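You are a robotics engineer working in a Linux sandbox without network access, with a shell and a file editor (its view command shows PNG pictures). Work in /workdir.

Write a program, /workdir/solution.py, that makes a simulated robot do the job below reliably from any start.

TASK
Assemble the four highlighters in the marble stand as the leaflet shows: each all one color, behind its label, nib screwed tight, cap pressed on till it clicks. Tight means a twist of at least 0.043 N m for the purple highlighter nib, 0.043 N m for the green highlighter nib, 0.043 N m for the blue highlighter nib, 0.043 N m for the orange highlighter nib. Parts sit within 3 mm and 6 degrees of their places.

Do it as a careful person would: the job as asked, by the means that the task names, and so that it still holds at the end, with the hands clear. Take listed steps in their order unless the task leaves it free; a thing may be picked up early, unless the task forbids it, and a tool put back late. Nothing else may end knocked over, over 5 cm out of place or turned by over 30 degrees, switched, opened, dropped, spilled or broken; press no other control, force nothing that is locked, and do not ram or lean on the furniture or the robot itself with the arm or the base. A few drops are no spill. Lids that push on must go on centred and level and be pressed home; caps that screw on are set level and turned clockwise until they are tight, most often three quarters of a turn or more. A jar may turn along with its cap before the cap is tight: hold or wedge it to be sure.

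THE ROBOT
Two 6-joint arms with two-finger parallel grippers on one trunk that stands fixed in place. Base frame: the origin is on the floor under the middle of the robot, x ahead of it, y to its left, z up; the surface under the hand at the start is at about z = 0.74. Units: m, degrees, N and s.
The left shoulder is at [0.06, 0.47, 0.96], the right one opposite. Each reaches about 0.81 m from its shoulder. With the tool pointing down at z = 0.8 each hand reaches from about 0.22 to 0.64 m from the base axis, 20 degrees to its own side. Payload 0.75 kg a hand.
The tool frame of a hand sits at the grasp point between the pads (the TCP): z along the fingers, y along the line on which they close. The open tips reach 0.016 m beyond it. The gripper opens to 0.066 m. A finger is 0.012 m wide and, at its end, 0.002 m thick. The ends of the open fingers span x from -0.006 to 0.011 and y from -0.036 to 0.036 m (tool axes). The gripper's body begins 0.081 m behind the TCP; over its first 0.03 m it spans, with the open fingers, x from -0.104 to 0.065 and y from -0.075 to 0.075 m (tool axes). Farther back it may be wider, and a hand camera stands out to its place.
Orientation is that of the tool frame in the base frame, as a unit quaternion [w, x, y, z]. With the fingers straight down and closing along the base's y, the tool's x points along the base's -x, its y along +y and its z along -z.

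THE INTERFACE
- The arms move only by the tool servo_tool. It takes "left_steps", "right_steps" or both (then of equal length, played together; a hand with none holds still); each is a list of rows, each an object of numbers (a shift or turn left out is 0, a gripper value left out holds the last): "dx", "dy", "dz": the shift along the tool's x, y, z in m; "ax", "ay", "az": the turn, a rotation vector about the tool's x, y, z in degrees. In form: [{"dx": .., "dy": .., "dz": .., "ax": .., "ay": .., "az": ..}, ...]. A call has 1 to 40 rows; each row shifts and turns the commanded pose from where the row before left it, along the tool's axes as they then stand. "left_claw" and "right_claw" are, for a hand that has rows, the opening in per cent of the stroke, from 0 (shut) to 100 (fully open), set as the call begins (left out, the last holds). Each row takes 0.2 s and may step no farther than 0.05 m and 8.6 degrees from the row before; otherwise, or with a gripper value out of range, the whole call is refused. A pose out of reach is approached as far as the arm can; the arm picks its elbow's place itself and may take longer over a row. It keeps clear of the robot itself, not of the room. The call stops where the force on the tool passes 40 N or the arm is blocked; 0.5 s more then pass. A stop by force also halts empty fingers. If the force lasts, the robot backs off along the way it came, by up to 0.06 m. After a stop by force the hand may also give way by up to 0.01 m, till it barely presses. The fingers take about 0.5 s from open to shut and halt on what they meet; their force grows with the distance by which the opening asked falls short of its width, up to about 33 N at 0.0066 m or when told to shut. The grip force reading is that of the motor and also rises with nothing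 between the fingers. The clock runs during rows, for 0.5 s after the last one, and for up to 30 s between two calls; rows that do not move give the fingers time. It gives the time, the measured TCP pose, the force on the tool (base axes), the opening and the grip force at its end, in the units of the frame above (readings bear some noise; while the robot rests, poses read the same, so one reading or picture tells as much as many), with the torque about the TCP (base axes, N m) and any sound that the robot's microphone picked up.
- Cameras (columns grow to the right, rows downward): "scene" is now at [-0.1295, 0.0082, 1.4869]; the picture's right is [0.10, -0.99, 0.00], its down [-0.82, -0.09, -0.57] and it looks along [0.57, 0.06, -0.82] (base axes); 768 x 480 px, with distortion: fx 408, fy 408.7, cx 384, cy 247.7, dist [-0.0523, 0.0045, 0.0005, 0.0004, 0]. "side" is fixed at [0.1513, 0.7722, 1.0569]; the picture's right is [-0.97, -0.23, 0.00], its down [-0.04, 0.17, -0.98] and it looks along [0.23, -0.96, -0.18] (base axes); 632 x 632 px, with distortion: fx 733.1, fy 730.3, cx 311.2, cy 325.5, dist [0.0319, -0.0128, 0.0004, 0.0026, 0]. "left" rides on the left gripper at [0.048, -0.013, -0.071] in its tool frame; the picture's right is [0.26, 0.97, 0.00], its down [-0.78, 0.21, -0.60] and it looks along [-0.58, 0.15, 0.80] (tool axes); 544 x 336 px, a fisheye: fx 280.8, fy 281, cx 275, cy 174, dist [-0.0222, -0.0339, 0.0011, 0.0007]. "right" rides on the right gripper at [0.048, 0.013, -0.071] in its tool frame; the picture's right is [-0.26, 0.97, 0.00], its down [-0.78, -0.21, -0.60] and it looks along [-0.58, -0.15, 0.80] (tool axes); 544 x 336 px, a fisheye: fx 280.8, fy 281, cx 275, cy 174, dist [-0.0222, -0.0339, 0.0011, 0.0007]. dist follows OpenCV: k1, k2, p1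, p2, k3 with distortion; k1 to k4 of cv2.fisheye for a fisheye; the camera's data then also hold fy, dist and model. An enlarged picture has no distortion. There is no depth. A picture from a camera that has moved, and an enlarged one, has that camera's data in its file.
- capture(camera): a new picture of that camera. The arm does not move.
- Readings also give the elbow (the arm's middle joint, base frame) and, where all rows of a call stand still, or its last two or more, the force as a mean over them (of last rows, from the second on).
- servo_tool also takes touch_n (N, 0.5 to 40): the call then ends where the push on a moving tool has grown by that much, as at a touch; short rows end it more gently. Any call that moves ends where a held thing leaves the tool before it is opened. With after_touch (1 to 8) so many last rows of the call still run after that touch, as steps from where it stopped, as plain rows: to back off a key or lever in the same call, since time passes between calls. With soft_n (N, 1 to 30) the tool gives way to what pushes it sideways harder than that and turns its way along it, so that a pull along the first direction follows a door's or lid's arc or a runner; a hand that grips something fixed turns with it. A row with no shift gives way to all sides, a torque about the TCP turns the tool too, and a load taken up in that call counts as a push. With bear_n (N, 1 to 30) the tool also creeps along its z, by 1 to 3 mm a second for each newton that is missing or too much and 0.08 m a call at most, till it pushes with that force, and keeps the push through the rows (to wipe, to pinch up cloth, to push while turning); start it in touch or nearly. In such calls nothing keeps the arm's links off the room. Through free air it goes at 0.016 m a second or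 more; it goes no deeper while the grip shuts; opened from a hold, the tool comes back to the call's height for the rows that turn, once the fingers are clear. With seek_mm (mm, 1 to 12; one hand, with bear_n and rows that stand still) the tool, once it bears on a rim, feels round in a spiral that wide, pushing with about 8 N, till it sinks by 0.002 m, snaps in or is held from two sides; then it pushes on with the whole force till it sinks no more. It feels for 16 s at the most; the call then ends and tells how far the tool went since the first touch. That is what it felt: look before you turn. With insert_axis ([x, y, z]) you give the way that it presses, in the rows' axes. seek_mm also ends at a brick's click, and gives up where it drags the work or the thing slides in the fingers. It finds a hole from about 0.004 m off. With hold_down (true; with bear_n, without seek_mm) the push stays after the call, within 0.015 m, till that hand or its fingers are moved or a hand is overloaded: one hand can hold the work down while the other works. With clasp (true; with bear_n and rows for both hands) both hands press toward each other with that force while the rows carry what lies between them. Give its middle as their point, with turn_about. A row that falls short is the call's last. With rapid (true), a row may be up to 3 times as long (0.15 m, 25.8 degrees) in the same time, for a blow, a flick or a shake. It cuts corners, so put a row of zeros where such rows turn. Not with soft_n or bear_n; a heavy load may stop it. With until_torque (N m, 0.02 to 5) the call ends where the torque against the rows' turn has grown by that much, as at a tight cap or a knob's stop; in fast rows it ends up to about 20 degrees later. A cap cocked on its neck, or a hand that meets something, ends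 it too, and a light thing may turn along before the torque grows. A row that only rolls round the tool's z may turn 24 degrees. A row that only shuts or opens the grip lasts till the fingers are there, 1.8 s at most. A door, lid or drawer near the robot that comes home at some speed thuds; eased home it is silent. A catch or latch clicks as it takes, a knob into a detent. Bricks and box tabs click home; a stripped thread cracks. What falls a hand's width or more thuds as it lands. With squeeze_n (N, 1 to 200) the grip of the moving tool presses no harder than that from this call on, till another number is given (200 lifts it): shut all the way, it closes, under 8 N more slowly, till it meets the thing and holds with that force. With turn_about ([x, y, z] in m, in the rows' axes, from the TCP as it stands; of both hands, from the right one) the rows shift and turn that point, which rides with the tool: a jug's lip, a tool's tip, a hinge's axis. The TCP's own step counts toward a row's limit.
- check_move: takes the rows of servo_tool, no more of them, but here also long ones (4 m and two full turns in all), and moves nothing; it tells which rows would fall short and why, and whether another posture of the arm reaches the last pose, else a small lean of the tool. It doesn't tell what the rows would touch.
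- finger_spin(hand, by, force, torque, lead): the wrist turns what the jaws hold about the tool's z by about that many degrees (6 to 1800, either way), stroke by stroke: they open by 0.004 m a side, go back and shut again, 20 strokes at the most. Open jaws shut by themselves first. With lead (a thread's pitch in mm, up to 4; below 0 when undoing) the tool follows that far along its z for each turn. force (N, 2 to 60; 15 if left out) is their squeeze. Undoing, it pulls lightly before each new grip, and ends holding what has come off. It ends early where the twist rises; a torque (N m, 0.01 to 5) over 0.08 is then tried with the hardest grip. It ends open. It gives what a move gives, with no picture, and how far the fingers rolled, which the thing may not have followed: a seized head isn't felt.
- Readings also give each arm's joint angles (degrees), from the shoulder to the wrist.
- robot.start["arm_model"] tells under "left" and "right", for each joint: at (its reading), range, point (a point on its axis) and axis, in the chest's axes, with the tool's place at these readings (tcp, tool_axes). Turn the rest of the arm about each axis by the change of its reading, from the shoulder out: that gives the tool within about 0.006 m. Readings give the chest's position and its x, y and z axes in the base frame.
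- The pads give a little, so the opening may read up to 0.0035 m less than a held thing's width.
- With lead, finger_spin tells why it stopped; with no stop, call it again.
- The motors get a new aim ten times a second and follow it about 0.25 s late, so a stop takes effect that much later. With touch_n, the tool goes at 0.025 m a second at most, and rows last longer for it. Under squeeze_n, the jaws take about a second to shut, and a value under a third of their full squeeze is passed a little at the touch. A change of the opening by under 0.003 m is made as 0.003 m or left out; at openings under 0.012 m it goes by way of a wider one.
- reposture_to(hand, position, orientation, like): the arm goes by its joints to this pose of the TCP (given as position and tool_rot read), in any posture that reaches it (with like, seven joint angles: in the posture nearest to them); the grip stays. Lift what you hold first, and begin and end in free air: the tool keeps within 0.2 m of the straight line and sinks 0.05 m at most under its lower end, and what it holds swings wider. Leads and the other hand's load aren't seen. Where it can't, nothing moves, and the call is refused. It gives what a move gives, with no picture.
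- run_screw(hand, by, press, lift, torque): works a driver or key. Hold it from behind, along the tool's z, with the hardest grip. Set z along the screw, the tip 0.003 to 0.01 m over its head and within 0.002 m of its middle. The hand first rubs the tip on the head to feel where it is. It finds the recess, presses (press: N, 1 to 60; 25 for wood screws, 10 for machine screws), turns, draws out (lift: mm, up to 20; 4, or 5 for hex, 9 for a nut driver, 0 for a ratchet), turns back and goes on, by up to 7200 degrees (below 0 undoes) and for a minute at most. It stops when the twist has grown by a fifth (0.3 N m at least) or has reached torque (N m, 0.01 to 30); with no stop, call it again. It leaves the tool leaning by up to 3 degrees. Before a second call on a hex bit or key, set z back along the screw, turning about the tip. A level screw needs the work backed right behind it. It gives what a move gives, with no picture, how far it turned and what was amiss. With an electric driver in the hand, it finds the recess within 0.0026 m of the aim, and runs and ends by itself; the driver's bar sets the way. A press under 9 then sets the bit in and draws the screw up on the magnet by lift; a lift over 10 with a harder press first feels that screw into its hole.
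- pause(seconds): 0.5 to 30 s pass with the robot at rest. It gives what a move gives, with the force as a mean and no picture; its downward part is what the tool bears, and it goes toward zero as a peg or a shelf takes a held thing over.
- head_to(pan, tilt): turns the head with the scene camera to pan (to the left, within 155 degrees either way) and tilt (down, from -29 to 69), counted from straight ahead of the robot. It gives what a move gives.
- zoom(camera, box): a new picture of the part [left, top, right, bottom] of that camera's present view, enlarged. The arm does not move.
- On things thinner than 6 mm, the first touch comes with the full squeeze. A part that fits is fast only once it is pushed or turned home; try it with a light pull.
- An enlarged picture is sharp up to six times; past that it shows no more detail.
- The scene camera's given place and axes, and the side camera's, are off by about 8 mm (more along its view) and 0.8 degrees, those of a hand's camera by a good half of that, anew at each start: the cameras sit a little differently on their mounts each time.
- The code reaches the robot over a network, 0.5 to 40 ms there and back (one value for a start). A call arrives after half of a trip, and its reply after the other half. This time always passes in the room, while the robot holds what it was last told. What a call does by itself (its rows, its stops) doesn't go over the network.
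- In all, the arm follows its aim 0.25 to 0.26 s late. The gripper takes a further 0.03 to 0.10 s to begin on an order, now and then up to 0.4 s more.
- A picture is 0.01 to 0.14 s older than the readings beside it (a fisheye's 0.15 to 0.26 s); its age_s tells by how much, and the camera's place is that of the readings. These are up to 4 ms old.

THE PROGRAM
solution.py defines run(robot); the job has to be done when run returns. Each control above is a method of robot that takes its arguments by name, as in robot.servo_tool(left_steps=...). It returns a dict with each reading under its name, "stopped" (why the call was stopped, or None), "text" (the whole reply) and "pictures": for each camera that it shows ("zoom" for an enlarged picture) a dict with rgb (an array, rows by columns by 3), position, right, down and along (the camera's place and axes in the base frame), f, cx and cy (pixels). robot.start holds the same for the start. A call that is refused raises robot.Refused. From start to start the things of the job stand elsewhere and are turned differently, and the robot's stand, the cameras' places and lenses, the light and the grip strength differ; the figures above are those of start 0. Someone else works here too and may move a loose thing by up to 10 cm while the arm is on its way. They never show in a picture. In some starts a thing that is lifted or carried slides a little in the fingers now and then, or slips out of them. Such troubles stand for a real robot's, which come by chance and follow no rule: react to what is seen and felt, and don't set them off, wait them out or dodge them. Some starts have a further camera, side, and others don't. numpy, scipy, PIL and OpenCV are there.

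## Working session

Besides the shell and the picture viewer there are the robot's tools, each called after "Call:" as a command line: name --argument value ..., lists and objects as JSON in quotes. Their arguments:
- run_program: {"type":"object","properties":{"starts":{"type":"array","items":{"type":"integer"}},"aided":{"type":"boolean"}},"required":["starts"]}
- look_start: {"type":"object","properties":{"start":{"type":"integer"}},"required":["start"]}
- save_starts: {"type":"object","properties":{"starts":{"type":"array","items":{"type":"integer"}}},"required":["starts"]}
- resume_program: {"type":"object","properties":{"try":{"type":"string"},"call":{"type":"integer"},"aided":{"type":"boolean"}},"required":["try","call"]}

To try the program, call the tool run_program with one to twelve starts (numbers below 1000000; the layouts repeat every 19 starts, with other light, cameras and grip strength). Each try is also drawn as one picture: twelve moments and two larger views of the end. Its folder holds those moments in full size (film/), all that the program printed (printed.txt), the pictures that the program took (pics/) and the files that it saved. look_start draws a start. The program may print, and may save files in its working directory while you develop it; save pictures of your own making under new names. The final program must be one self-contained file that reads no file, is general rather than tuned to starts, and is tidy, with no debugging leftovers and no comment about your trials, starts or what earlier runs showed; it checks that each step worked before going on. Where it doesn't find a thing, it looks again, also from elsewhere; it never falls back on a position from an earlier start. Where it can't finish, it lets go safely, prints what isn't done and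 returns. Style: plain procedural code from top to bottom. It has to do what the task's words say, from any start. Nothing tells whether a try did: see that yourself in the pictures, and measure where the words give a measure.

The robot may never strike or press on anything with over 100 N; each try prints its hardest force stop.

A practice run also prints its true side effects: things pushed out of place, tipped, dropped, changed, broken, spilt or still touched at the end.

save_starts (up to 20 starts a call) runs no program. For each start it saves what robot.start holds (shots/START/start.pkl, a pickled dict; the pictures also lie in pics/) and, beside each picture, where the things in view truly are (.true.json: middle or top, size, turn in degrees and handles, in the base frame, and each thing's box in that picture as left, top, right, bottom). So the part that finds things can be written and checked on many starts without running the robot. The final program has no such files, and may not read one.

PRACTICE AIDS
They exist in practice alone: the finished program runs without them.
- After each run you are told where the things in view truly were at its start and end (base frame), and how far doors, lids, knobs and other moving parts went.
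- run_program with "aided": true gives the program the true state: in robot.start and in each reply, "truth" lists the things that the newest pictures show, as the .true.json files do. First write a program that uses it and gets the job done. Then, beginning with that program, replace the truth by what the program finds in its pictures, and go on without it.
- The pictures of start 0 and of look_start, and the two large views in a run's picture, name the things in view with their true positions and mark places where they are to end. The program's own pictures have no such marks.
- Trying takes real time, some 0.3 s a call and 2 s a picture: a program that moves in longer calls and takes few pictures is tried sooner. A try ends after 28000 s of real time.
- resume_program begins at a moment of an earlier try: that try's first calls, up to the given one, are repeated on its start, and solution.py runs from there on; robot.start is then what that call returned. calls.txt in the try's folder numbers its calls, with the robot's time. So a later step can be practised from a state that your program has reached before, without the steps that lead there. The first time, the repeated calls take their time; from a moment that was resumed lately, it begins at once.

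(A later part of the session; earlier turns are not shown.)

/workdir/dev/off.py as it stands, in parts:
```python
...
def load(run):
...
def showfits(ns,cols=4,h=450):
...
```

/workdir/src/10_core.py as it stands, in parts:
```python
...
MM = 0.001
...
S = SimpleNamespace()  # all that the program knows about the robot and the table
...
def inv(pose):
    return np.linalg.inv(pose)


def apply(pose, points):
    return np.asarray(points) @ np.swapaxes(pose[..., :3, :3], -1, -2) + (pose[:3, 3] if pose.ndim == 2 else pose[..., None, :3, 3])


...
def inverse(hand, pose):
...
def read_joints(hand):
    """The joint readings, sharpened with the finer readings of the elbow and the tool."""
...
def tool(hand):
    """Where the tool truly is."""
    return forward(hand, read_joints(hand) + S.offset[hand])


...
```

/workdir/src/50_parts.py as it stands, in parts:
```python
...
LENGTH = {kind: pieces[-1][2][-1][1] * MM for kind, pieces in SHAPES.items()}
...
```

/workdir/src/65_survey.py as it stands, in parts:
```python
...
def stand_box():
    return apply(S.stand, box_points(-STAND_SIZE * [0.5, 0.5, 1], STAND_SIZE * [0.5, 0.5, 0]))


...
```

```bash
cd /workdir; cat dev/v3.py dev/off.py; python3 dev/v3.py 028_start20 645 675 715 745 718 708
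```

```text
exec(open('/workdir/dev/off.py').read())
load(sys.argv[1]); showfits([int(a) for a in sys.argv[2:]],int(os.environ.get('C',4)),int(os.environ.get('H',600)))
# offline helpers: load the sources and a run's trace
import sys,glob,pickle,json,os
for _f in sorted(glob.glob('/workdir/src/[1-8]*.py')): exec(compile(open(_f).read(),_f,'exec'))
sys.path.insert(0,'/workdir/dev')
np.set_printoptions(precision=4, suppress=True, linewidth=220)
if 'Part' not in globals():
    class Part(SimpleNamespace):
        __eq__=object.__eq__; __hash__=object.__hash__
def log(*a): print(*a)
def load(run):
    global TR,RUN,VIEWS
    RUN='/workdir/runs/'+run; TR=pickle.load(open(RUN+'/trace.pkl','rb'))
    for k,v in TR['state'].items(): setattr(S,k,v)
    if 'parts' in TR['state']: S.parts={k:Part(**d) for k,d in S.parts.items()}
    S.fixtures=np.full(ROOM_SHAPE,ROOMY,np.float32); carve(S.fixtures,raised(S.stand,-.018),STAND_SIZE/2)
    VIEWS={v['n']:v for v in TR['views']}
    global FILES
    fs=sorted(glob.glob(RUN+'/pics/*_zoom.png'),key=lambda f:int(os.path.basename(f).split('_')[0]));FILES=dict(zip(list(VIEWS)[::-1],fs[::-1]))
    if len(fs)!=len(VIEWS): print('pictures',len(fs),'views',len(VIEWS))
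def getview(n):
    v=SimpleNamespace(**VIEWS[n],maps={})
    v.rgb=cv2.imread(FILES[n])[...,::-1].astype(np.float32); v.pose=true_camera(v)
    if v.camera in HANDS: v.tool=v.pose@inv(S.seat[v.camera]@S.mount[v.camera]); v.opening=v.widths[v.camera]
    return v
def bgr(v): return np.ascontiguousarray(v.rgb[...,::-1]).astype(np.uint8)
def sheet(ims,cols,h=400,name='a'):
    ims=[cv2.resize(i,(int(i.shape[1]*h/i.shape[0]),h),interpolation=cv2.INTER_AREA if i.shape[0]>h else cv2.INTER_CUBIC) for i in ims]
    rows=[np.hstack(ims[i:i+cols]) for i in range(0,len(ims),cols)];w=max(r.shape[1] for r in rows)
    cv2.imwrite('/workdir/view/%s.png'%name,np.vstack([np.pad(r,((0,0),(0,w-r.shape[1]),(0,0))) for r in rows]))

def overlay(v,part,pose,others=(),held=False,k=1):
    im=cv2.resize(bgr(v),None,fx=k,fy=k,interpolation=cv2.INTER_CUBIC)
    for c in cv2.findContours((finger_mask(v)>held).astype(np.uint8),cv2.RETR_LIST,cv2.CHAIN_APPROX_NONE)[0]: cv2.polylines(im,[c*k],True,(255,255,0),1)
    for paint,pts,nr in outline(v,part,pose,others):
        for p in project(v,apply(pose,pts)) if len(pts) else []: cv2.circle(im,tuple(np.round(((p+.5)*k-.5)*8).astype(int)),8,(0,0,255) if paint!='orange' else (255,255,255),-1,cv2.LINE_AA,3)
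    return im

def showfits(ns,cols=4,h=450):
    ims=[]
    for n in ns:
        v=getview(n); im=None
        for f in TR.get('fits',[]):
            if n in f['n'] and f['kind'] in SHAPES:
                o=overlay(v,Part(kind=f['kind'],colour=f['colour']),f['pose'],[Part(**d) for d in f['others']],f['held']); b=bgr(v)
                if im is None: im=o
                else: m=(o!=b).any(2); im[m]=o[m]
        im=bgr(v) if im is None else im; cv2.putText(im,str(n),(4,20),0,.7,(0,255,255),2); ims.append(im)
    sheet(ims,cols,h)
```

View /workdir/view/a.png

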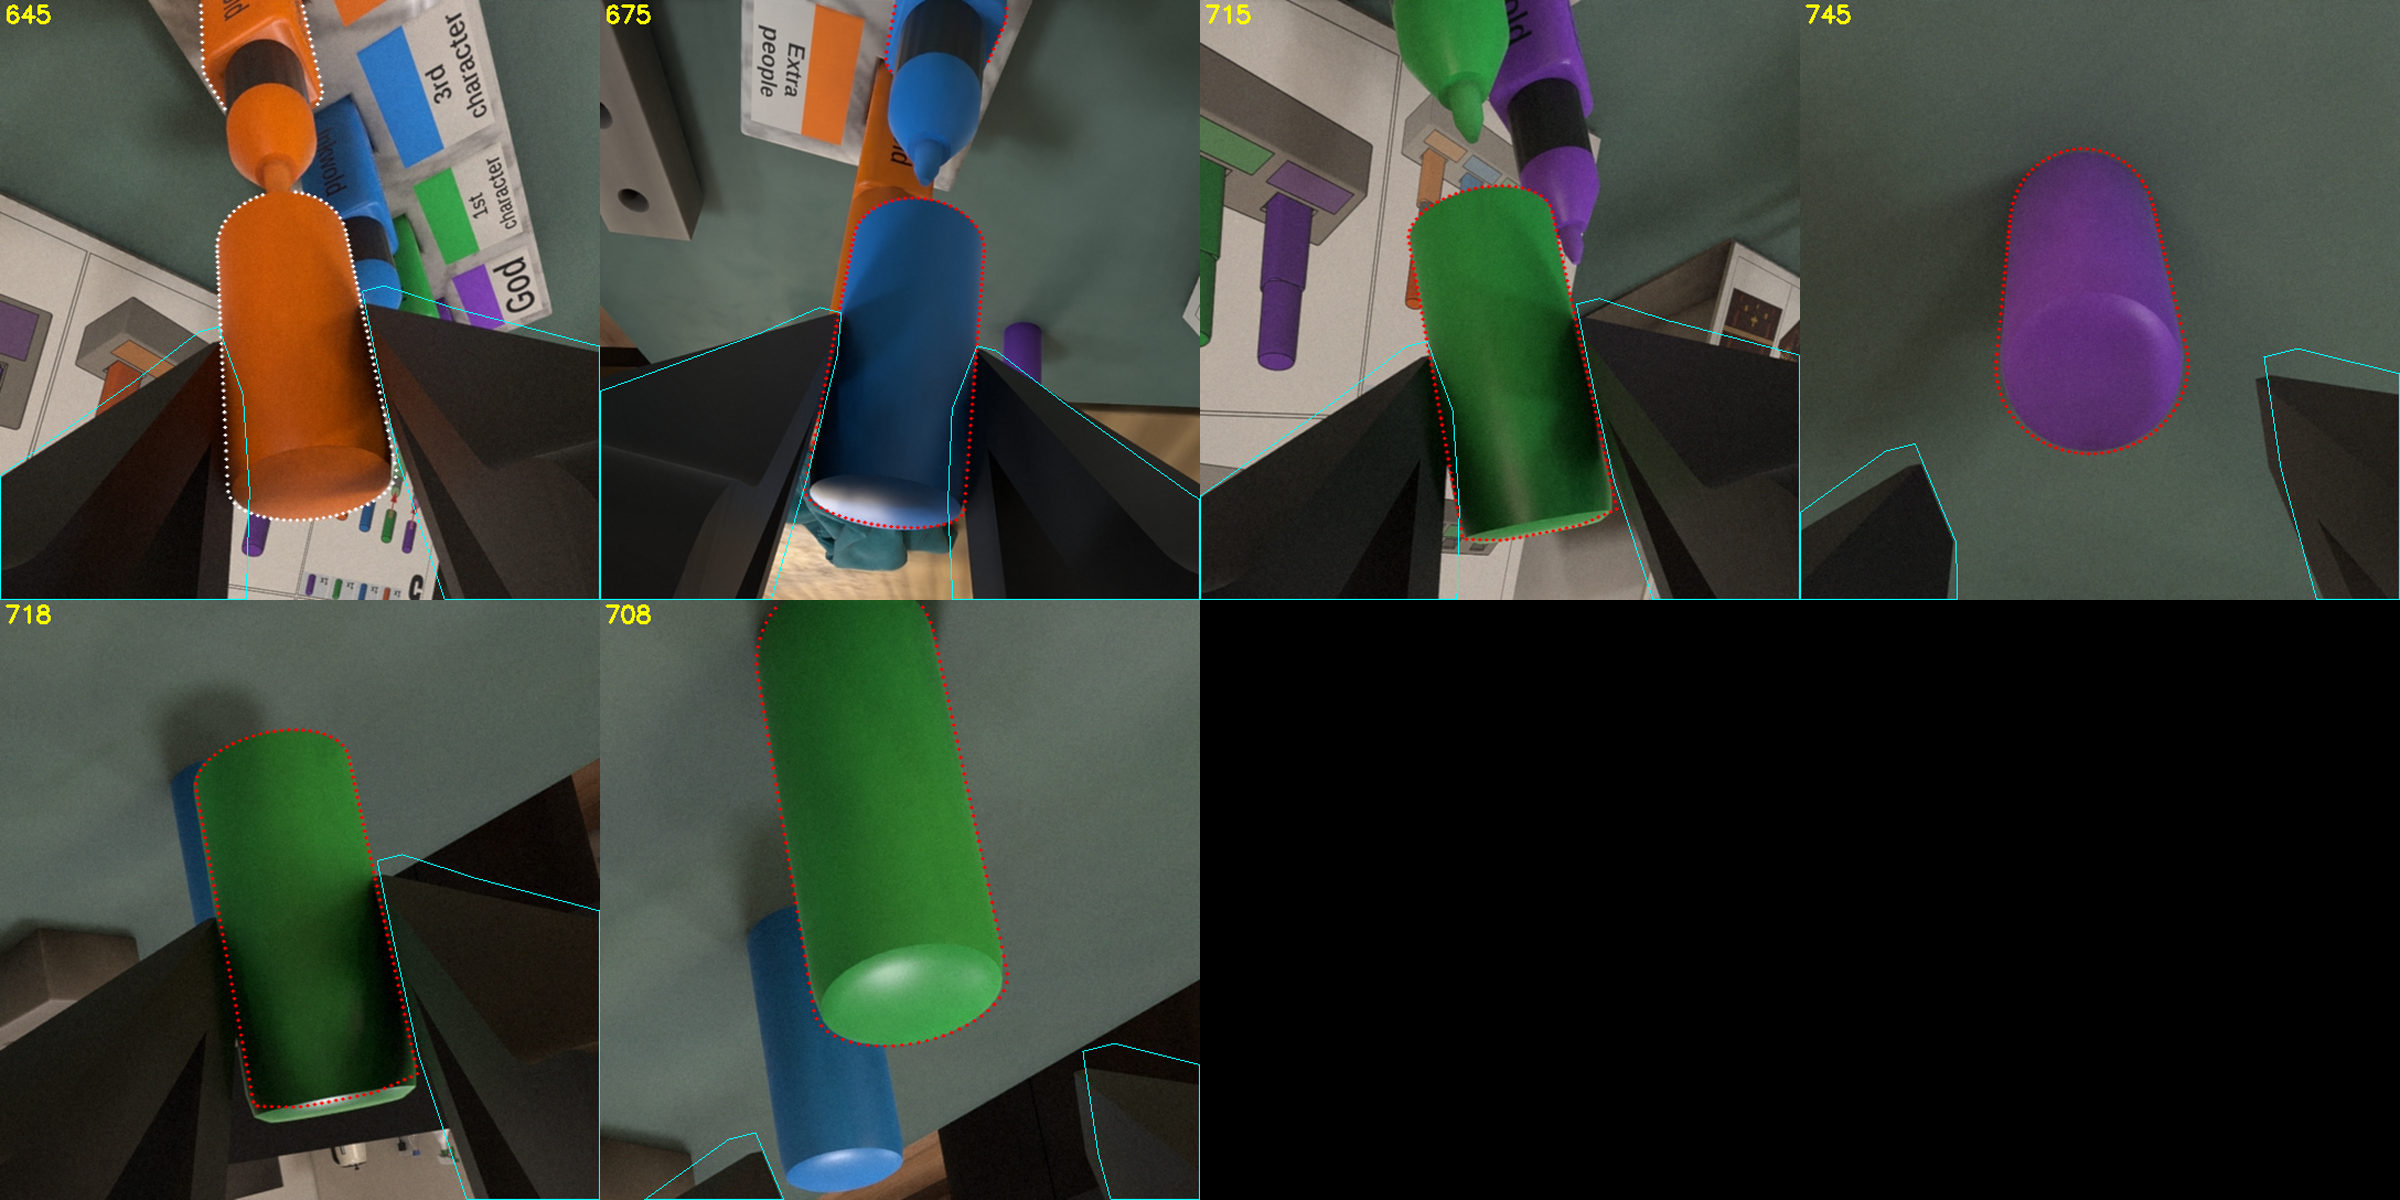

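```bash
cd /workdir; for s in 24 26; do echo == $s; grep "LEG\|TROUBLE\|press\|open end\|held cap\|check cap\|home the .* cap\|seated\|TEXT" runs/028_start$s/log.txt | sed "s/np.float64//g; s/'//g" | cut -c1-190 | tail -48; done
```

```text
== 24
[61 108s] LEG the blue barrel {hand: left, tilt: (37.5), take: (0.0), put: (0.0), final: True, merit: (1.118777611168378)} [ 0.5232 -0.001   0.7489] True
[84 149s] LEG the orange barrel {hand: left, tilt: (-7.5), take: (270.0), put: (180.0), final: False, merit: (0.7877926989177566)} [ 0.318 -0.042  0.74 ] True
[102 171s] LEG the orange barrel {hand: right, tilt: (30.0), take: (0.0), put: (90.0), final: True, merit: (1.0489417606693687)} [ 0.5319 -0.0522  0.7489] True
[121 204s] TEXT servo_tool stopped in row 3 (right hand): it sank and bears again, or is held from two sides; the commanded pose is now the measured one []
[125 207s] LEG the green barrel {hand: left, tilt: (30.0), take: (270.0), put: (0.0), final: True, merit: (1.2707757148983645)} [0.5144 0.0503 0.7489] True
[151 240s] LEG the purple barrel {hand: left, tilt: (22.5), take: (270.0), put: (0.0), final: True, merit: (1.3399748882789941)} [0.5057 0.1016 0.7489] True
[171 267s] TEXT servo_tool stopped in row 3 (left hand): it sank and bears again, or is held from two sides; the commanded pose is now the measured one []
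[175 270s] LEG the orange cartridge {hand: right, tilt: (22.5), take: (67.5), put: (120.0), final: True, merit: (1.1877802854796957)} [ 0.5315 -0.0528  0.7749] True
[198 300s] LEG the purple cartridge {hand: left, tilt: (15.0), take: (262.5), put: (37.5), final: True, merit: (1.325099923468791)} [0.5052 0.1012 0.7749] True
[221 328s] LEG the blue cartridge {hand: left, tilt: (30.0), take: (37.5), put: (22.5), final: True, merit: (1.2543055210273257)} [ 0.5228 -0.0009  0.7749] True
[245 355s] LEG the green cartridge {hand: left, tilt: (22.5), take: (0.0), put: (22.5), final: True, merit: (1.328292289890941)} [0.514  0.0503 0.7749] True
[273 384s] LEG the orange nib {hand: right, tilt: (22.5), take: (135.0), put: (127.5), final: True, merit: (1.2341532240529398)} [ 0.5316 -0.0527  0.8269] True
[298 416s]   seated [-0.6 -0.5 -5.5] [-3.1, -4.3, 7.6]
[376 548s] LEG the green nib {hand: right, tilt: (37.5), take: (90.0), put: (142.5), final: True, merit: (1.0668661650640472)} [0.5143 0.0503 0.8269] True
[401 589s]   seated [ 1.7  4.8 -4.9] [-3.9, -2.4, 0.6]
[463 706s] LEG the blue nib {hand: right, tilt: (-97.5), take: (180.0), put: (180.0), final: False, merit: (0.621835873160698)} [ 0.3339 -0.0823  0.7491] False
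[480 733s] LEG the blue nib {hand: right, tilt: (45.0), take: (0.0), put: (105.0), final: True, merit: (0.943974966228658)} [ 0.5228 -0.0011  0.8269] True
[504 764s]   seated [-0.8 -0.6 -5.3] [0.1, -1.4, 5.3]
[609 919s] LEG the purple nib {hand: right, tilt: (-90.0), take: (180.0), put: (180.0), final: False, merit: (0.7155946073208621)} [ 0.2715 -0.0131  0.7491] False
[625 942s] LEG the purple nib {hand: left, tilt: (67.5), take: (0.0), put: (0.0), final: True, merit: (1.0422033488815792)} [0.5048 0.1023 0.8269] True
[648 978s]   seated [-1.4  1.  -6.4] [-0.7, -1.0, 7.2]
[705 1091s] LEG the purple cap {hand: right, tilt: (52.5), take: (90.0), put: (112.5), final: True, merit: (0.8433470946060507)} [0.5047 0.1019 0.8269] True
[708 1102s] check cap purple 0.9 [0.7 0.3 0.4] 0.2
[715 1113s] held cap 0.74 [2.5 0.3 7.1] [-0.1 -0.9  0. ] width 0.0217
[715 1113s] TROUBLE the purple barrel is not where it was
[718 1120s] held cap 0.73 [4.6 0.3 7.6] [-0.1 -0.1  0.1] width 0.0212
[743 1154s] LEG the blue cap {hand: right, tilt: (45.0), take: (315.0), put: (90.0), final: True, merit: (1.1781705046134225)} [ 0.5225 -0.0014  0.8269] True
[745 1161s] check cap blue 0.94 [-0.5  0.4  0.2] 0.0
[752 1170s] held cap 0.7 [0.6 0.2 9.7] [ 0. -0. -0.] width 0.0217
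[752 1170s] TROUBLE the blue barrel is not where it was
[755 1176s] held cap 0.69 [ 0.3  0.4 10.4] [ 0.2  1.7 -0.2] width 0.0217
[783 1218s] check cap orange 0.96 [ 1.2 -0.1 -0.5] 0.9
[783 1218s] open end? the orange cap [ 39.  45.  52.  65. 126.]
[783 1218s] LEG the orange cap {hand: right, tilt: (-90.0), take: (0.0), put: (180.0), final: False, merit: (0.846212177803565)} [ 0.2817 -0.2066  0.7513] False
[786 1229s] check cap orange 0.85 [-1.9 -1.   0.2] 0.2
[794 1241s] held cap 0.75 [1.2 0.  8.9] [-0.   0.   0.4] width 0.0217
[801 1247s] check cap orange 0.85 [0.2 5.4 0.8] 0.3
[801 1247s] LEG the orange cap {hand: right, tilt: (52.5), take: (0.0), put: (157.5), final: True, merit: (1.1925555653598399)} [ 0.5312 -0.0522  0.8269] True
[803 1256s] check cap orange 0.94 [ 0.4 -0.9  0.3] 0.2
[810 1267s] held cap 0.77 [1.8 0.4 8.3] [-0.   0.9  0. ] width 0.0215
[810 1267s] TROUBLE the orange barrel is not where it was
== 26
[61 108s] LEG the purple barrel {hand: left, tilt: (15.0), take: (90.0), put: (270.0), final: True, merit: (1.3119613224150748)} [0.4576 0.0663 0.7455] True
[86 156s] LEG the green barrel {hand: left, tilt: (15.0), take: (180.0), put: (180.0), final: True, merit: (1.270796866473395)} [0.4678 0.1173 0.7455] True
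[107 201s] TROUBLE the green barrel did not go in
[138 242s] LEG the orange barrel {hand: left, tilt: (15.0), take: (180.0), put: (270.0), final: True, merit: (1.303823992184754)} [0.4881 0.2193 0.7455] True
[162 286s] LEG the blue barrel {hand: left, tilt: (15.0), take: (0.0), put: (180.0), final: True, merit: (1.3300451304113612)} [0.478  0.1683 0.7455] True
[183 313s] TEXT servo_tool stopped in row 3 (left hand): it sank and bears again, or is held from two sides; the commanded pose is now the measured one []
[187 317s] LEG the green barrel {hand: left, tilt: (15.0), take: (0.0), put: (180.0), final: True, merit: (1.3192441366474088)} [0.4678 0.1173 0.7455] True
[211 346s] LEG the green cartridge {hand: left, tilt: (15.0), take: (277.5), put: (210.0), final: True, merit: (1.3607594538427068)} [0.4671 0.1173 0.7715] True
[236 369s] LEG the orange cartridge {hand: left, tilt: (15.0), take: (277.5), put: (240.0), final: True, merit: (1.3485239837280947)} [0.4885 0.2194 0.7715] True
[259 391s] LEG the blue cartridge {hand: left, tilt: (15.0), take: (262.5), put: (210.0), final: True, merit: (1.3304117665037127)} [0.4783 0.1685 0.7715] True
[284 415s] LEG the purple cartridge {hand: left, tilt: (15.0), take: (277.5), put: (210.0), final: True, merit: (1.3411374819329145)} [0.4577 0.0664 0.7715] True
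[308 438s] LEG the purple nib {hand: left, tilt: (22.5), take: (292.5), put: (202.5), final: True, merit: (1.1544825298279637)} [0.4563 0.0674 0.8235] True
[327 456s]   seated [-1.2  1.8 -5.4] [1.9, -1.3, 7.7]
[390 575s] TROUBLE the purple nib is not tight yet
[406 600s] LEG the orange nib {hand: right, tilt: (0.0), take: (82.5), put: (30.0), final: False, merit: (0.9857093450937695)} [ 0.291 -0.033  0.74 ] True
[421 627s] LEG the orange nib {hand: left, tilt: (15.0), take: (307.5), put: (240.0), final: True, merit: (1.2738422267436211)} [0.4886 0.2196 0.8235] True
[445 658s]   seated [-2.1  1.6 -5.5] [0.5, 1.1, 11.3]
[507 774s] LEG the green nib {hand: right, tilt: (52.5), take: (0.0), put: (105.0), final: False, merit: (0.6467365188261426)} [ 0.417 -0.06   0.74 ] True
[523 803s] LEG the green nib {hand: left, tilt: (30.0), take: (307.5), put: (202.5), final: True, merit: (1.1385851382159144)} [0.4678 0.1179 0.8235] True
[547 836s]   seated [-1.   1.3 -5.7] [1.5, -1.7, 12.2]
[605 948s] LEG the blue nib {hand: right, tilt: (-37.5), take: (180.0), put: (300.0), final: False, merit: (0.36383573240604694)} [ 0.3   -0.069  0.74 ] True
[625 978s] LEG the blue nib {hand: left, tilt: (15.0), take: (300.0), put: (187.5), final: True, merit: (1.2552469573050749)} [0.4784 0.1682 0.8235] True
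[646 1007s]   seated [-1.2  1.  -5.5] [6.4, -2.6, 14.7]
[720 1137s] LEG the purple cap {hand: right, tilt: (37.5), take: (67.5), put: (330.0), final: True, merit: (1.2518757262194762)} [0.4566 0.0672 0.8235] True
[723 1147s] check cap purple 0.81 [-0.4 -3.6 -0.5] 0.3
[730 1156s] held cap 0.77 [-2.7 -1.1 11.8] [0.  0.4 0. ] width 0.0211
[730 1156s] TROUBLE the purple barrel is not where it was
```

```bash
cd /workdir; sed "s/np.float64//g; s/'//g" runs/028_start26/log.txt | cut -c1-170 | awk '/^\[(8[6-9]|9[0-9]|10[0-9]|11[0-9]) /' ; sed "s/np.float64//g; s/'//g" runs/028_start26/log.txt | cut -c1-170 | awk '/^\[(3[2-9][0-9]|40[0-5]|69[0-9]|7[0-2][0-9]) /'
```

```text
[86 156s] home the purple barrel 0.91 0.5 [0.1 0.2]
[86 156s] CHECKPOINT purple_barrel 86
[86 156s] LEG the green barrel {hand: left, tilt: (15.0), take: (180.0), put: (180.0), final: True, merit: (1.270796866473395)} [0.4678 0.1173 0.7455] True
[88 162s] check barrel green 0.96 [ 0.6  0.8 -0.4] 0.2
[91 165s]   take miss [0.2 0.1 0.2]
[92 166s]   gripped 0.0211 23.5 [0.1 0.5 0.2]
[95 171s] held barrel 0.8 [ 0.8  0.  10.2] [-0.2  1.2 -0.1] width 0.0211
[95 171s] socket green 0.47
[101 176s]   aim [0.4 0.6 2.9]
[102 176s]   feel [-1.7 -0.1  2.5] [-6.9, 4.9, 1.8]
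[103 177s]   feel [-1.5  0.3  3.6] [1.9, -0.2, 6.8]
[104 178s]   feel [-1.7  0.7  3.8] [4.6, -0.1, 12.1]
[105 178s]   feel [-1.5  0.6  4. ] [-2.8, 5.8, 9.5]
[107 201s] TROUBLE the green barrel did not go in
[109 205s] held barrel 0.87 [ 0.2  0.4 11.1] [ 0.   0.7 -0.3] width 0.0211
[114 209s]   aim [-0.1  0.6  0.2]
[115 210s]   feel [0.6 0.5 2. ] [0.3, -1.3, 3.3]
[116 210s]   feel [-2.5 -0.2  4. ] [2.7, -1.7, 3.0]
[117 211s]   feel [0.7 0.7 7.2] [2.7, -1.4, 3.1]
[118 212s]   feel [ 0.1 -0.3 10.4] [0.5, 0.4, 2.1]
[119 213s]   feel [ 2.6 -1.6 13.9] [-2.6, 0.9, 2.2]
[320 451s]   aim [ 0.6 -0.2 -0.5]
[321 452s]   feel [ 0.6 -0.   1.9] [0.0, -0.9, 3.9]
[322 453s]   feel [0.5 0.6 4.5] [2.0, -1.8, 3.1]
[323 454s]   feel [-0.  -0.5  8.2] [1.2, -0.7, 2.8]
[324 454s]   feel [-0.5 -0.6 -5.1] [0.5, -0.4, 2.9]
[325 455s]   feel [ 0.2 -0.7  0.1] [-3.8, 3.3, 0.8]
[326 456s]   feel [ 0.2 -0.8  0.3] [-2.7, 4.4, 2.9]
[327 456s]   feel [-1.2  1.8  0.6] [1.9, -1.3, 7.7]
[327 456s]   seated [-1.2  1.8 -5.4] [1.9, -1.3, 7.7]
[330 461s] screwing the purple nib left 7.5 307.5 157.5
[332 467s] barrel purple 0.63 [ 0.   0.8 82.3]
[332 467s] home the purple nib 0.9 5.6 [-0.2 -0.1]
[335 470s]   regrip [  0.3  -1.5 -43.9] [-0.3 -0.8  0.8]
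[337 475s]   stroke 180.0 0.022 0.0173 [ 0.  -0.4  2.1] [-11.4, 9.5, -1.2]
[342 484s]   regrip [ 0.3 -1.2 -4.4] [ 0.4 -1.7  3.3]
[344 489s]   stroke 330.0 -0.008 0.0173 [-0.4 -1.   2.4] [-5.6, 4.7, 0.0]
[348 497s]   regrip [ 0.2 -1.6 -4.9] [-0.9  0.7 -0.1]
[350 503s]   stroke 480.0 0.022 0.0173 [0.5 0.3 0.9] [-10.3, 9.5, 1.3]
[355 511s]   regrip [ 0.3 -1.7 -4.4] [ 0.1 -0.4  3. ]
[357 516s]   stroke 630.0 0.028 0.0173 [-0.3 -0.8  2.2] [-11.3, 9.5, -2.3]
[361 524s]   regrip [ 0.3 -1.4 -4.5] [-1.9  1.5 -0.3]
[363 530s]   stroke 780.0 0.06 0.0173 [ 1.2 -0.2  0.9] [-10.7, 9.5, 0.6]
[367 537s]   regrip [-0.3 -0.8 -4.9] [-0.1 -0.5  1. ]
[369 543s]   stroke 930.0 0.006 0.0173 [-0.3 -0.4  2.2] [-11.5, 9.7, -1.0]
[373 551s]   regrip [-0.1 -0.7 -4.5] [0.4 0.8 1.3]
[375 555s]   stroke 1020.0 0.043 0.0173 [ 0.5 -0.5  2.1] [-11.4, 10.8, 0.0]
[376 556s]   stroke 1045.0 0.022 0.0173 [ 0.4 -0.6  2.4] [-11.9, 10.1, 0.1]
[377 558s]   stroke 1070.0 0.083 0.0173 [ 0.3 -1.2  2.3] [-11.5, 10.1, -0.4]
[378 558s]   stroke 1080.0 0.079 0.0173 [ 0.  -1.3  2.3] [-11.8, 10.5, -0.2]
[382 566s]   regrip [ 0.2 -1.  -4.8] [-1.7  0.4 -0.8]
[384 568s]   stroke 1105.0 0.143 0.0173 [-1.   0.  -0.4] [9.9, -11.0, 1.6]
[385 570s]   stroke 1130.0 0.089 0.0173 [-0.8  0.2 -0.2] [9.5, -11.1, 0.8]
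[386 571s]   stroke 1155.0 0.155 0.0174 [-0.8  0.2  0. ] [2.5, -3.4, -3.5]
[387 572s]   stroke 1180.0 0.199 0.0174 [ 0.1 -0.9  0.5] [-9.4, 7.7, 0.6]
[390 575s] barrel purple 0.7 [ 0.   1.1 82.3]
[390 575s] home the purple nib 0.81 1.4 [0.1 0.2]
[390 575s] TROUBLE the purple nib is not tight yet
[694 1102s]   regrip [ 0.3 -1.5 -6.1] [ 1.2 -0.6  2.7]
[696 1106s]   stroke 1020.0 -0.021 0.0169 [-0.5 -1.3  1.8] [-7.8, 4.9, 0.3]
[697 1108s]   stroke 1045.0 0.009 0.0169 [-0.6 -1.4  1.4] [-8.8, 6.5, -1.2]
[698 1109s]   stroke 1070.0 0.08 0.0169 [-1.1 -0.9  1.2] [-10.1, 7.4, 0.0]
[699 1110s]   stroke 1080.0 0.111 0.0169 [-1.3 -1.1  1.2] [-9.6, 6.6, -0.8]
[703 1117s]   regrip [ 0.2 -0.5 -6.1] [-1.1 -0.5 -0. ]
[705 1120s]   stroke 1105.0 0.138 0.0174 [-0.7  0.4 -0.1] [8.8, -7.5, -0.4]
[706 1121s]   stroke 1130.0 0.212 0.0174 [-0.1 -1.   0.2] [-9.1, 6.6, 0.4]
[709 1124s] barrel blue 0.75 [ 0.7 -0.3 82.2]
[709 1124s] home the blue nib 0.75 0.4 [-0.3  0.1]
[709 1124s] CHECKPOINT blue_nib 709
[709 1124s] screwing the purple nib left 7.5 307.5 157.5
[711 1128s] barrel purple 0.66 [-0.1  0.9 82.3]
[711 1128s] home the purple nib 0.73 -0.3 [-0.1 -0. ]
[714 1131s]   regrip [ -0.8  -1.  -44.1] [-0.6 -0.5  0.2]
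[716 1133s]   stroke 1020.0 0.239 0.0173 [-0.4 -0.2 -0.8] [10.7, -11.1, 0.9]
[717 1135s]   stroke 1045.0 0.165 0.0173 [-0.5 -0.3 -0.3] [9.7, -10.6, 0.5]
[720 1137s] barrel purple 0.59 [ 0.7  1.2 82.3]
[720 1137s] home the purple nib 0.8 0.6 [-0.3 -0.2]
[720 1137s] CHECKPOINT purple_nib 720
[720 1137s] LEG the purple cap {hand: right, tilt: (37.5), take: (67.5), put: (330.0), final: True, merit: (1.2518757262194762)} [0.4566 0.0672 0.8235] True
[723 1147s] check cap purple 0.81 [-0.4 -3.6 -0.5] 0.3
[726 1150s]   take miss [0.9 0.3 0.5]
[727 1150s]   gripped 0.0211 23.7 [1.2 0.8 0.1]
```

```bash
cd /workdir; grep -v "  feel\|stroke\|regrip" runs/028_start25/log.txt | sed "s/np.float64//g; s/'//g" | cut -c1-170 | tail -42
```

```text
[471 699s] held nib 0.03 [ 4.6 -1.2 11. ] [-0.1  0.5  0.1] width 0.017
[471 699s] TROUBLE the blue nib does not sit in the fingers as it should
[474 706s] held nib 0.0 [ 3.2 -1.2  9.4] [ 0.1  0.7 -0.1] width 0.017
Traceback (most recent call last):
  File "solution.py", line 1527, in assemble_all
    assemble(part)
    ~~~~~~~~^^^^^^
  File "solution.py", line 1467, in assemble
    hand = None if part.placed else bring(part)
                                    ~~~~~^^^^^^
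  File "solution.py", line 1453, in bring
    put_down(leg.hand, leg.pose, leg.put)
    ~~~~~~~~^^^^^^^^^^^^^^^^^^^^^^^^^^^^^
  File "solution.py", line 1192, in put_down
    check_held(hand)
    ~~~~~~~~~~^^^^^^
  File "solution.py", line 1150, in check_held
    raise Trouble(f"{part} does not sit in the fingers as it should")
<run_path>.Trouble: the blue nib does not sit in the fingers as it should

During handling of the above exception, another exception occurred:

Traceback (most recent call last):
  File "solution.py", line 1567, in run
    try: main(robot)
         ~~~~^^^^^^^
  File "solution.py", line 1619, in main
    def main(robot): do_job(robot)
                     ~~~~~~^^^^^^^
  File "solution.py", line 1518, in do_job
    assemble_all()
    ~~~~~~~~~~~~^^
  File "solution.py", line 1534, in assemble_all
    free_hands()
    ~~~~~~~~~~^^
  File "solution.py", line 1490, in free_hands
    check_held(hand)
    ~~~~~~~~~~^^^^^^
  File "solution.py", line 1150, in check_held
    raise Trouble(f"{part} does not sit in the fingers as it should")
<run_path>.Trouble: the blue nib does not sit in the fingers as it should
[474 706s] real time 760
```

```bash
cd /workdir; grep -v "  feel\|stroke\|regrip" runs/028_start25/log.txt | sed "s/np.float64//g; s/'//g" | cut -c1-170 | grep -v "^ \|^$" | grep "found\|LEG\|miss\|gripped" | tail -52 | grep -v "check"; python3 - <<'P'
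exec(open('/workdir/dev/off.py').read())
load('028_start25')
ns=[n for n in VIEWS if 440<n<480]; print(ns)
vs=[n for n in VIEWS if 40<n<62]; print([(n,VIEWS[n]['camera']) for n in vs])
P
```

```text
[61 107s] found the green barrel 1.42 0.84 [0.3706 0.3392 0.7818] True
[61 107s] found the blue barrel 1.63 0.89 [0.5939 0.35   0.7819] True
[61 107s] found the orange barrel 1.77 0.87 [0.3357 0.2052 0.7809] True
[61 107s] found the purple cartridge 1.11 0.79 [0.3992 0.1653 0.7796] True
[61 107s] found the green cartridge 0.91 0.61 [0.3982 0.0811 0.7805] True
[61 107s] found the blue cartridge 1.25 0.81 [0.3996 0.2073 0.7794] True
[61 107s] found the orange cartridge 1.0 0.74 [0.3985 0.1233 0.7796] True
[61 107s] found the purple nib 1.57 0.85 [ 0.4156 -0.036   0.759 ] True
[61 107s] found the green nib 1.64 0.88 [ 0.5939 -0.0358  0.7591] True
[61 107s] found the blue nib 1.62 0.88 [0.5945 0.0116 0.759 ] True
[61 107s] found the orange nib 1.42 0.87 [0.3636 0.0005 0.7472] False
[61 107s] found the purple cap 1.62 0.74 [ 0.6181 -0.1286  0.7635] True
[61 107s] found the green cap 1.68 0.91 [ 0.5201 -0.0117  0.7628] True
[61 107s] found the blue cap 1.59 0.79 [ 0.437  -0.1712  0.7635] True
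[61 107s] found the orange cap 1.61 0.74 [ 0.4931 -0.1278  0.7635] True
[61 107s] LEG the purple barrel {hand: left, tilt: (30.0), take: (0.0), put: (180.0), final: True, merit: (1.16363685388391)} [0.5544 0.0779 0.7456] True
[66 133s]   take miss [ 0.3  0.2 -0.9]
[67 134s]   gripped 0.0211 29.5 [-0.2 -0.2 -0.4]
[85 153s] LEG the orange barrel {hand: left, tilt: (15.0), take: (270.0), put: (270.0), final: True, merit: (1.3291066802676001)} [0.5126 0.2282 0.7456] True
[90 159s]   take miss [0.4 0.5 0.7]
[91 160s]   gripped 0.0207 29.9 [-0.4 -0.1  0.9]
[108 179s] LEG the green barrel {hand: left, tilt: (15.0), take: (270.0), put: (180.0), final: True, merit: (1.3051746916432114)} [0.5404 0.128  0.7456] True
[113 187s]   take miss [0.1 0.9 0. ]
[114 188s]   gripped 0.0207 29.5 [-0.8  0.1  0.2]
[130 204s] LEG the blue barrel {hand: left, tilt: (15.0), take: (0.0), put: (180.0), final: True, merit: (1.3543827752808675)} [0.5265 0.1781 0.7456] True
[135 211s]   take miss [ 0.2  0.3 -0.5]
[136 212s]   gripped 0.0211 29.7 [-0.2  0.5  0.2]
[154 230s] LEG the green cartridge {hand: left, tilt: (15.0), take: (270.0), put: (195.0), final: True, merit: (1.3466683693119252)} [0.541  0.1283 0.7716] True
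[159 237s]   take miss [-0.6  0.4  0. ]
[160 238s]   gripped 0.0078 30.1 [-0.8  1.4  0.2]
[177 253s] LEG the blue cartridge {hand: left, tilt: (15.0), take: (277.5), put: (202.5), final: True, merit: (1.336973673445274)} [0.5276 0.1786 0.7716] True
[183 260s]   take miss [-0.6  0.6  0.3]
[184 261s]   gripped 0.0082 30.3 [ 0.9 -0.3  0.9]
[203 278s] LEG the purple cartridge {hand: left, tilt: (22.5), take: (247.5), put: (202.5), final: True, merit: (1.296027650359132)} [0.5551 0.0784 0.7716] True
[209 286s]   take miss [-0.1  0.5  0.7]
[210 286s]   gripped 0.0078 30.0 [-0.9  0.8  1.6]
[227 304s] LEG the orange cartridge {hand: left, tilt: (15.0), take: (315.0), put: (217.5), final: True, merit: (1.3555861314753217)} [0.513  0.2286 0.7716] True
[232 310s]   take miss [-1.1  0.4 -0.7]
[233 311s]   gripped 0.0082 30.1 [-1.2  0.4 -0.2]
[251 328s] LEG the purple nib {hand: left, tilt: (22.5), take: (307.5), put: (225.0), final: True, merit: (1.1928732038348586)} [0.5552 0.0781 0.8236] True
[257 336s]   take miss [0.5 0.1 0.2]
[258 336s]   gripped 0.017 30.7 [-0.1 -1.8  0.5]
[353 490s] LEG the green nib {hand: right, tilt: (45.0), take: (52.5), put: (330.0), final: False, merit: (0.5365692204223292)} [ 0.345 -0.087  0.74 ] True
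[359 503s]   take miss [-0.1 -0.2 -0.6]
[360 504s]   gripped 0.017 29.9 [-1.8  0.1  0.2]
[366 515s]   put miss [ 0.2  0.1 -0.3]
[369 518s] LEG the green nib {hand: left, tilt: (22.5), take: (300.0), put: (210.0), final: True, merit: (1.1915232731351382)} [0.5413 0.1283 0.8236] True
[376 533s]   take miss [ 0.8 -0.7  1. ]
[377 534s]   gripped 0.017 29.5 [ 2.  -0.3  0.3]
[459 676s] LEG the blue nib {hand: right, tilt: (45.0), take: (37.5), put: (330.0), final: False, merit: (-0.13789468984908237)} [ 0.345 -0.087  0.74 ] True
[467 691s]   take miss [ -0.8  -1.6 -10.9]
[468 692s]   gripped 0.017 30.4 [-8.7  1.6 -6.7]
[459, 462, 471, 474]
[(42, 'right'), (44, 'right'), (46, 'right'), (48, 'right'), (50, 'scene'), (51, 'scene'), (53, 'left'), (55, 'left'), (58, 'right'), (60, 'right')]
```

```bash
cd /workdir; python3 - <<'P'
exec(open('/workdir/dev/off.py').read())
load('028_start25')
showfits([50,51,462,471],2,600)
for c in TR['calls']:
    if 460<=c[0]<=469: print(c[0],c[1],c[3]['right_position'],c[3]['right_contact_force'],c[3]['right_joint angles'],c[3]['stopped'])
P
```

```text
460 servo_tool [0.2941, -0.4423, 1.0174] [-0.3, -0.4, 0.0] [6.4, -22.0, 0.0, 120.3, 0.4, 82.9, -1.6] None
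461 servo_tool [0.5915, -0.0002, 0.8074] [3.1, 2.6, 2.8] [42.6, 60.6, 0.0, 49.6, -9.2, 26.7, 11.7] None
463 servo_tool [0.5941, 0.001, 0.7686] [-11.8, -9.8, 6.0] [41.8, 65.6, 0.0, 47.4, -3.6, 23.2, 4.8] None
464 servo_tool [0.5948, 0.0015, 0.7688] [-0.4, 0.0, 7.7] [41.8, 65.6, 0.0, 47.5, -3.6, 22.8, 4.5] None
465 servo_tool [0.5957, 0.0005, 0.769] [9.1, 8.9, 10.9] [41.8, 65.5, 0.0, 47.8, -4.7, 22.3, 6.3] None
466 servo_tool [0.5942, 0.0008, 0.7689] [0.3, 0.1, 12.7] [41.9, 65.5, 0.0, 47.8, -4.9, 22.8, 6.2] None
467 servo_tool [0.5937, 0.0015, 0.7689] [8.1, 7.5, 13.8] [41.9, 65.4, 0.0, 47.8, -4.4, 22.6, 5.3] None
468 servo_tool [0.593, 0.0023, 0.7688] [6.0, 5.1, 13.3] [42.0, 65.4, 0.0, 47.8, -4.6, 22.7, 4.5] None
469 servo_tool [0.592, 0.0019, 0.799] [13.0, 12.2, -5.7] [42.1, 61.8, 0.0, 48.9, -4.1, 25.6, 4.2] None
```

View /workdir/view/a.png

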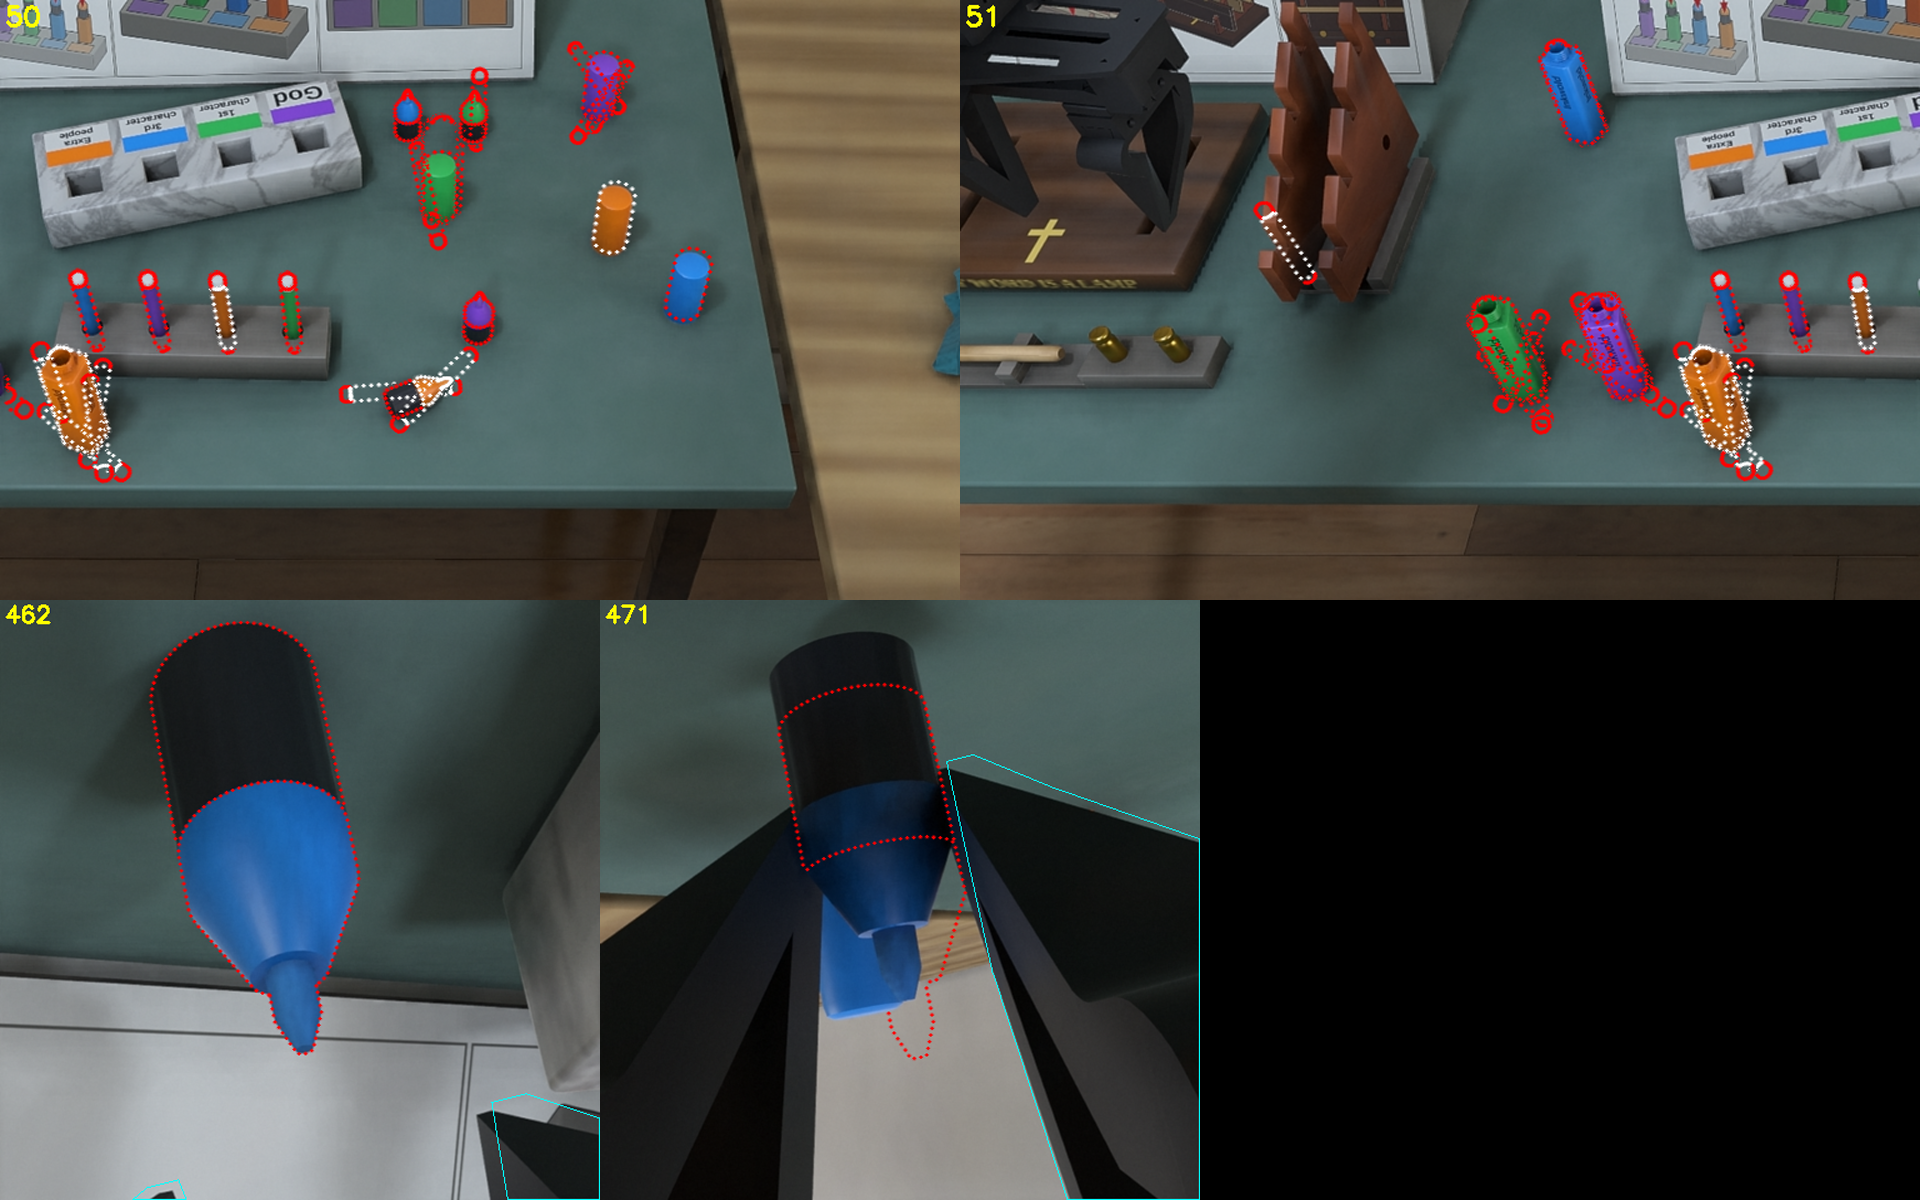

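```bash
cd /workdir; ls runs/028_start25 runs/028_start25/film | head -40; python3 - <<'P'
import pickle
d=pickle.load(open('/workdir/shots/0/start.pkl','rb'))
for j in d['arm_model']['right']['joints'] if 'joints' in d['arm_model']['right'] else [d['arm_model']['right']]: print(j)
P
python3 - <<'P'
exec(open('/workdir/dev/off.py').read())
load('028_start25')
c=[c for c in TR['calls'] if c[0]==467][0]; S.reading=c[3]
T=tool('right'); cap=S.parts['cap','green']
print(S.offset['right'], read_joints('right'), inverse('right',c[4]['right']))
print('cap top in tool', apply(inv(T), apply(cap.pose,[0,0,.0475]))/MM)
for k,p in S.parts.items():
    if p.pose is not None: print(k, (apply(inv(T), apply(p.pose,[0,0,LENGTH[p.kind]]))/MM).round(0))
print(apply(inv(T),stand_box()[1::2])/MM)
P
```

```text
runs/028_start25:
calls.txt
film
film.png
log.txt
pics
printed.txt
solution.py
trace.pkl

runs/028_start25/film:
00_0s.png
01_22s.png
02_54s.png
03_94s.png
04_140s.png
05_177s.png
06_219s.png
07_274s.png
08_342s.png
09_472s.png
10_588s.png
11_706s.png
{'at': [39.53, 3.18, 0.0, 91.91, -0.01, 85.53, 39.36], 'range': [[-175.0, 175.0], [-104.0, 70.0], [0.0, 0.0], [2.0, 178.0], [-175.0, 175.0], [-105.0, 126.0], [-175.0, 175.0]], 'point': [[0.06, -0.47, -0.0481], [0.06, -0.47, 0.0], [0.06, -0.47, 0.0], [0.1187, -0.4216, 0.2962], [0.2724, -0.2948, 0.2785], [0.3492, -0.2314, 0.2696], [0.3483, -0.2321, 0.1649]], 'axis': [[0.0, 0.0, 1.0], [-0.6364, 0.7713, 0.0], [0.0, 0.0, 0.0], [-0.6364, 0.7713, 0.0], [0.7683, 0.6339, -0.0887], [-0.6364, 0.7713, -0.0002], [-0.0082, -0.0071, -0.9999]], 'slides': [False, False, False, False, False, False, False], 'tcp': [0.3476, -0.2328, 0.0699], 'tool_axes': [[-1.0, -0.0021, 0.0074], [-0.0021, 1.0, -0.007], [-0.0074, -0.0071, -0.9999]]}
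[ 0.6052  0.2385 -0.2864 -0.1327 -1.1779  0.7233] [41.938  65.3874 47.898  -4.3879 22.622   5.3344] [42.174  66.2608 48.6051 -4.821  23.1082  4.2389]
cap top in tool [ 36.8777  29.4707 -59.178 ]
('barrel', 'purple') [-55.  76. -31.]
('barrel', 'green') [-70. 123. -15.]
('barrel', 'blue') [-86. 170.   0.]
('barrel', 'orange') [-101.  218.   15.]
('cartridge', 'purple') [-65.  76. -40.]
('cartridge', 'green') [-80. 123. -25.]
('cartridge', 'blue') [-95. 170.  -9.]
('cartridge', 'orange') [-110.  218.    6.]
('nib', 'purple') [-79.  76. -54.]
('nib', 'green') [-94. 123. -39.]
('nib', 'orange') [ 147.  119. -115.]
('cap', 'purple') [  36. -123.  -60.]
('cap', 'green') [ 37.  29. -59.]
('cap', 'blue') [ 153.  -39. -178.]
('cap', 'orange') [ 103.  -42. -128.]
[[ -39.9902   25.3895   36.8931]
 [  11.1759   58.5994  -14.8672]
 [-102.565   221.898   101.1179]
 [ -51.3989  255.1078   49.3576]]
```

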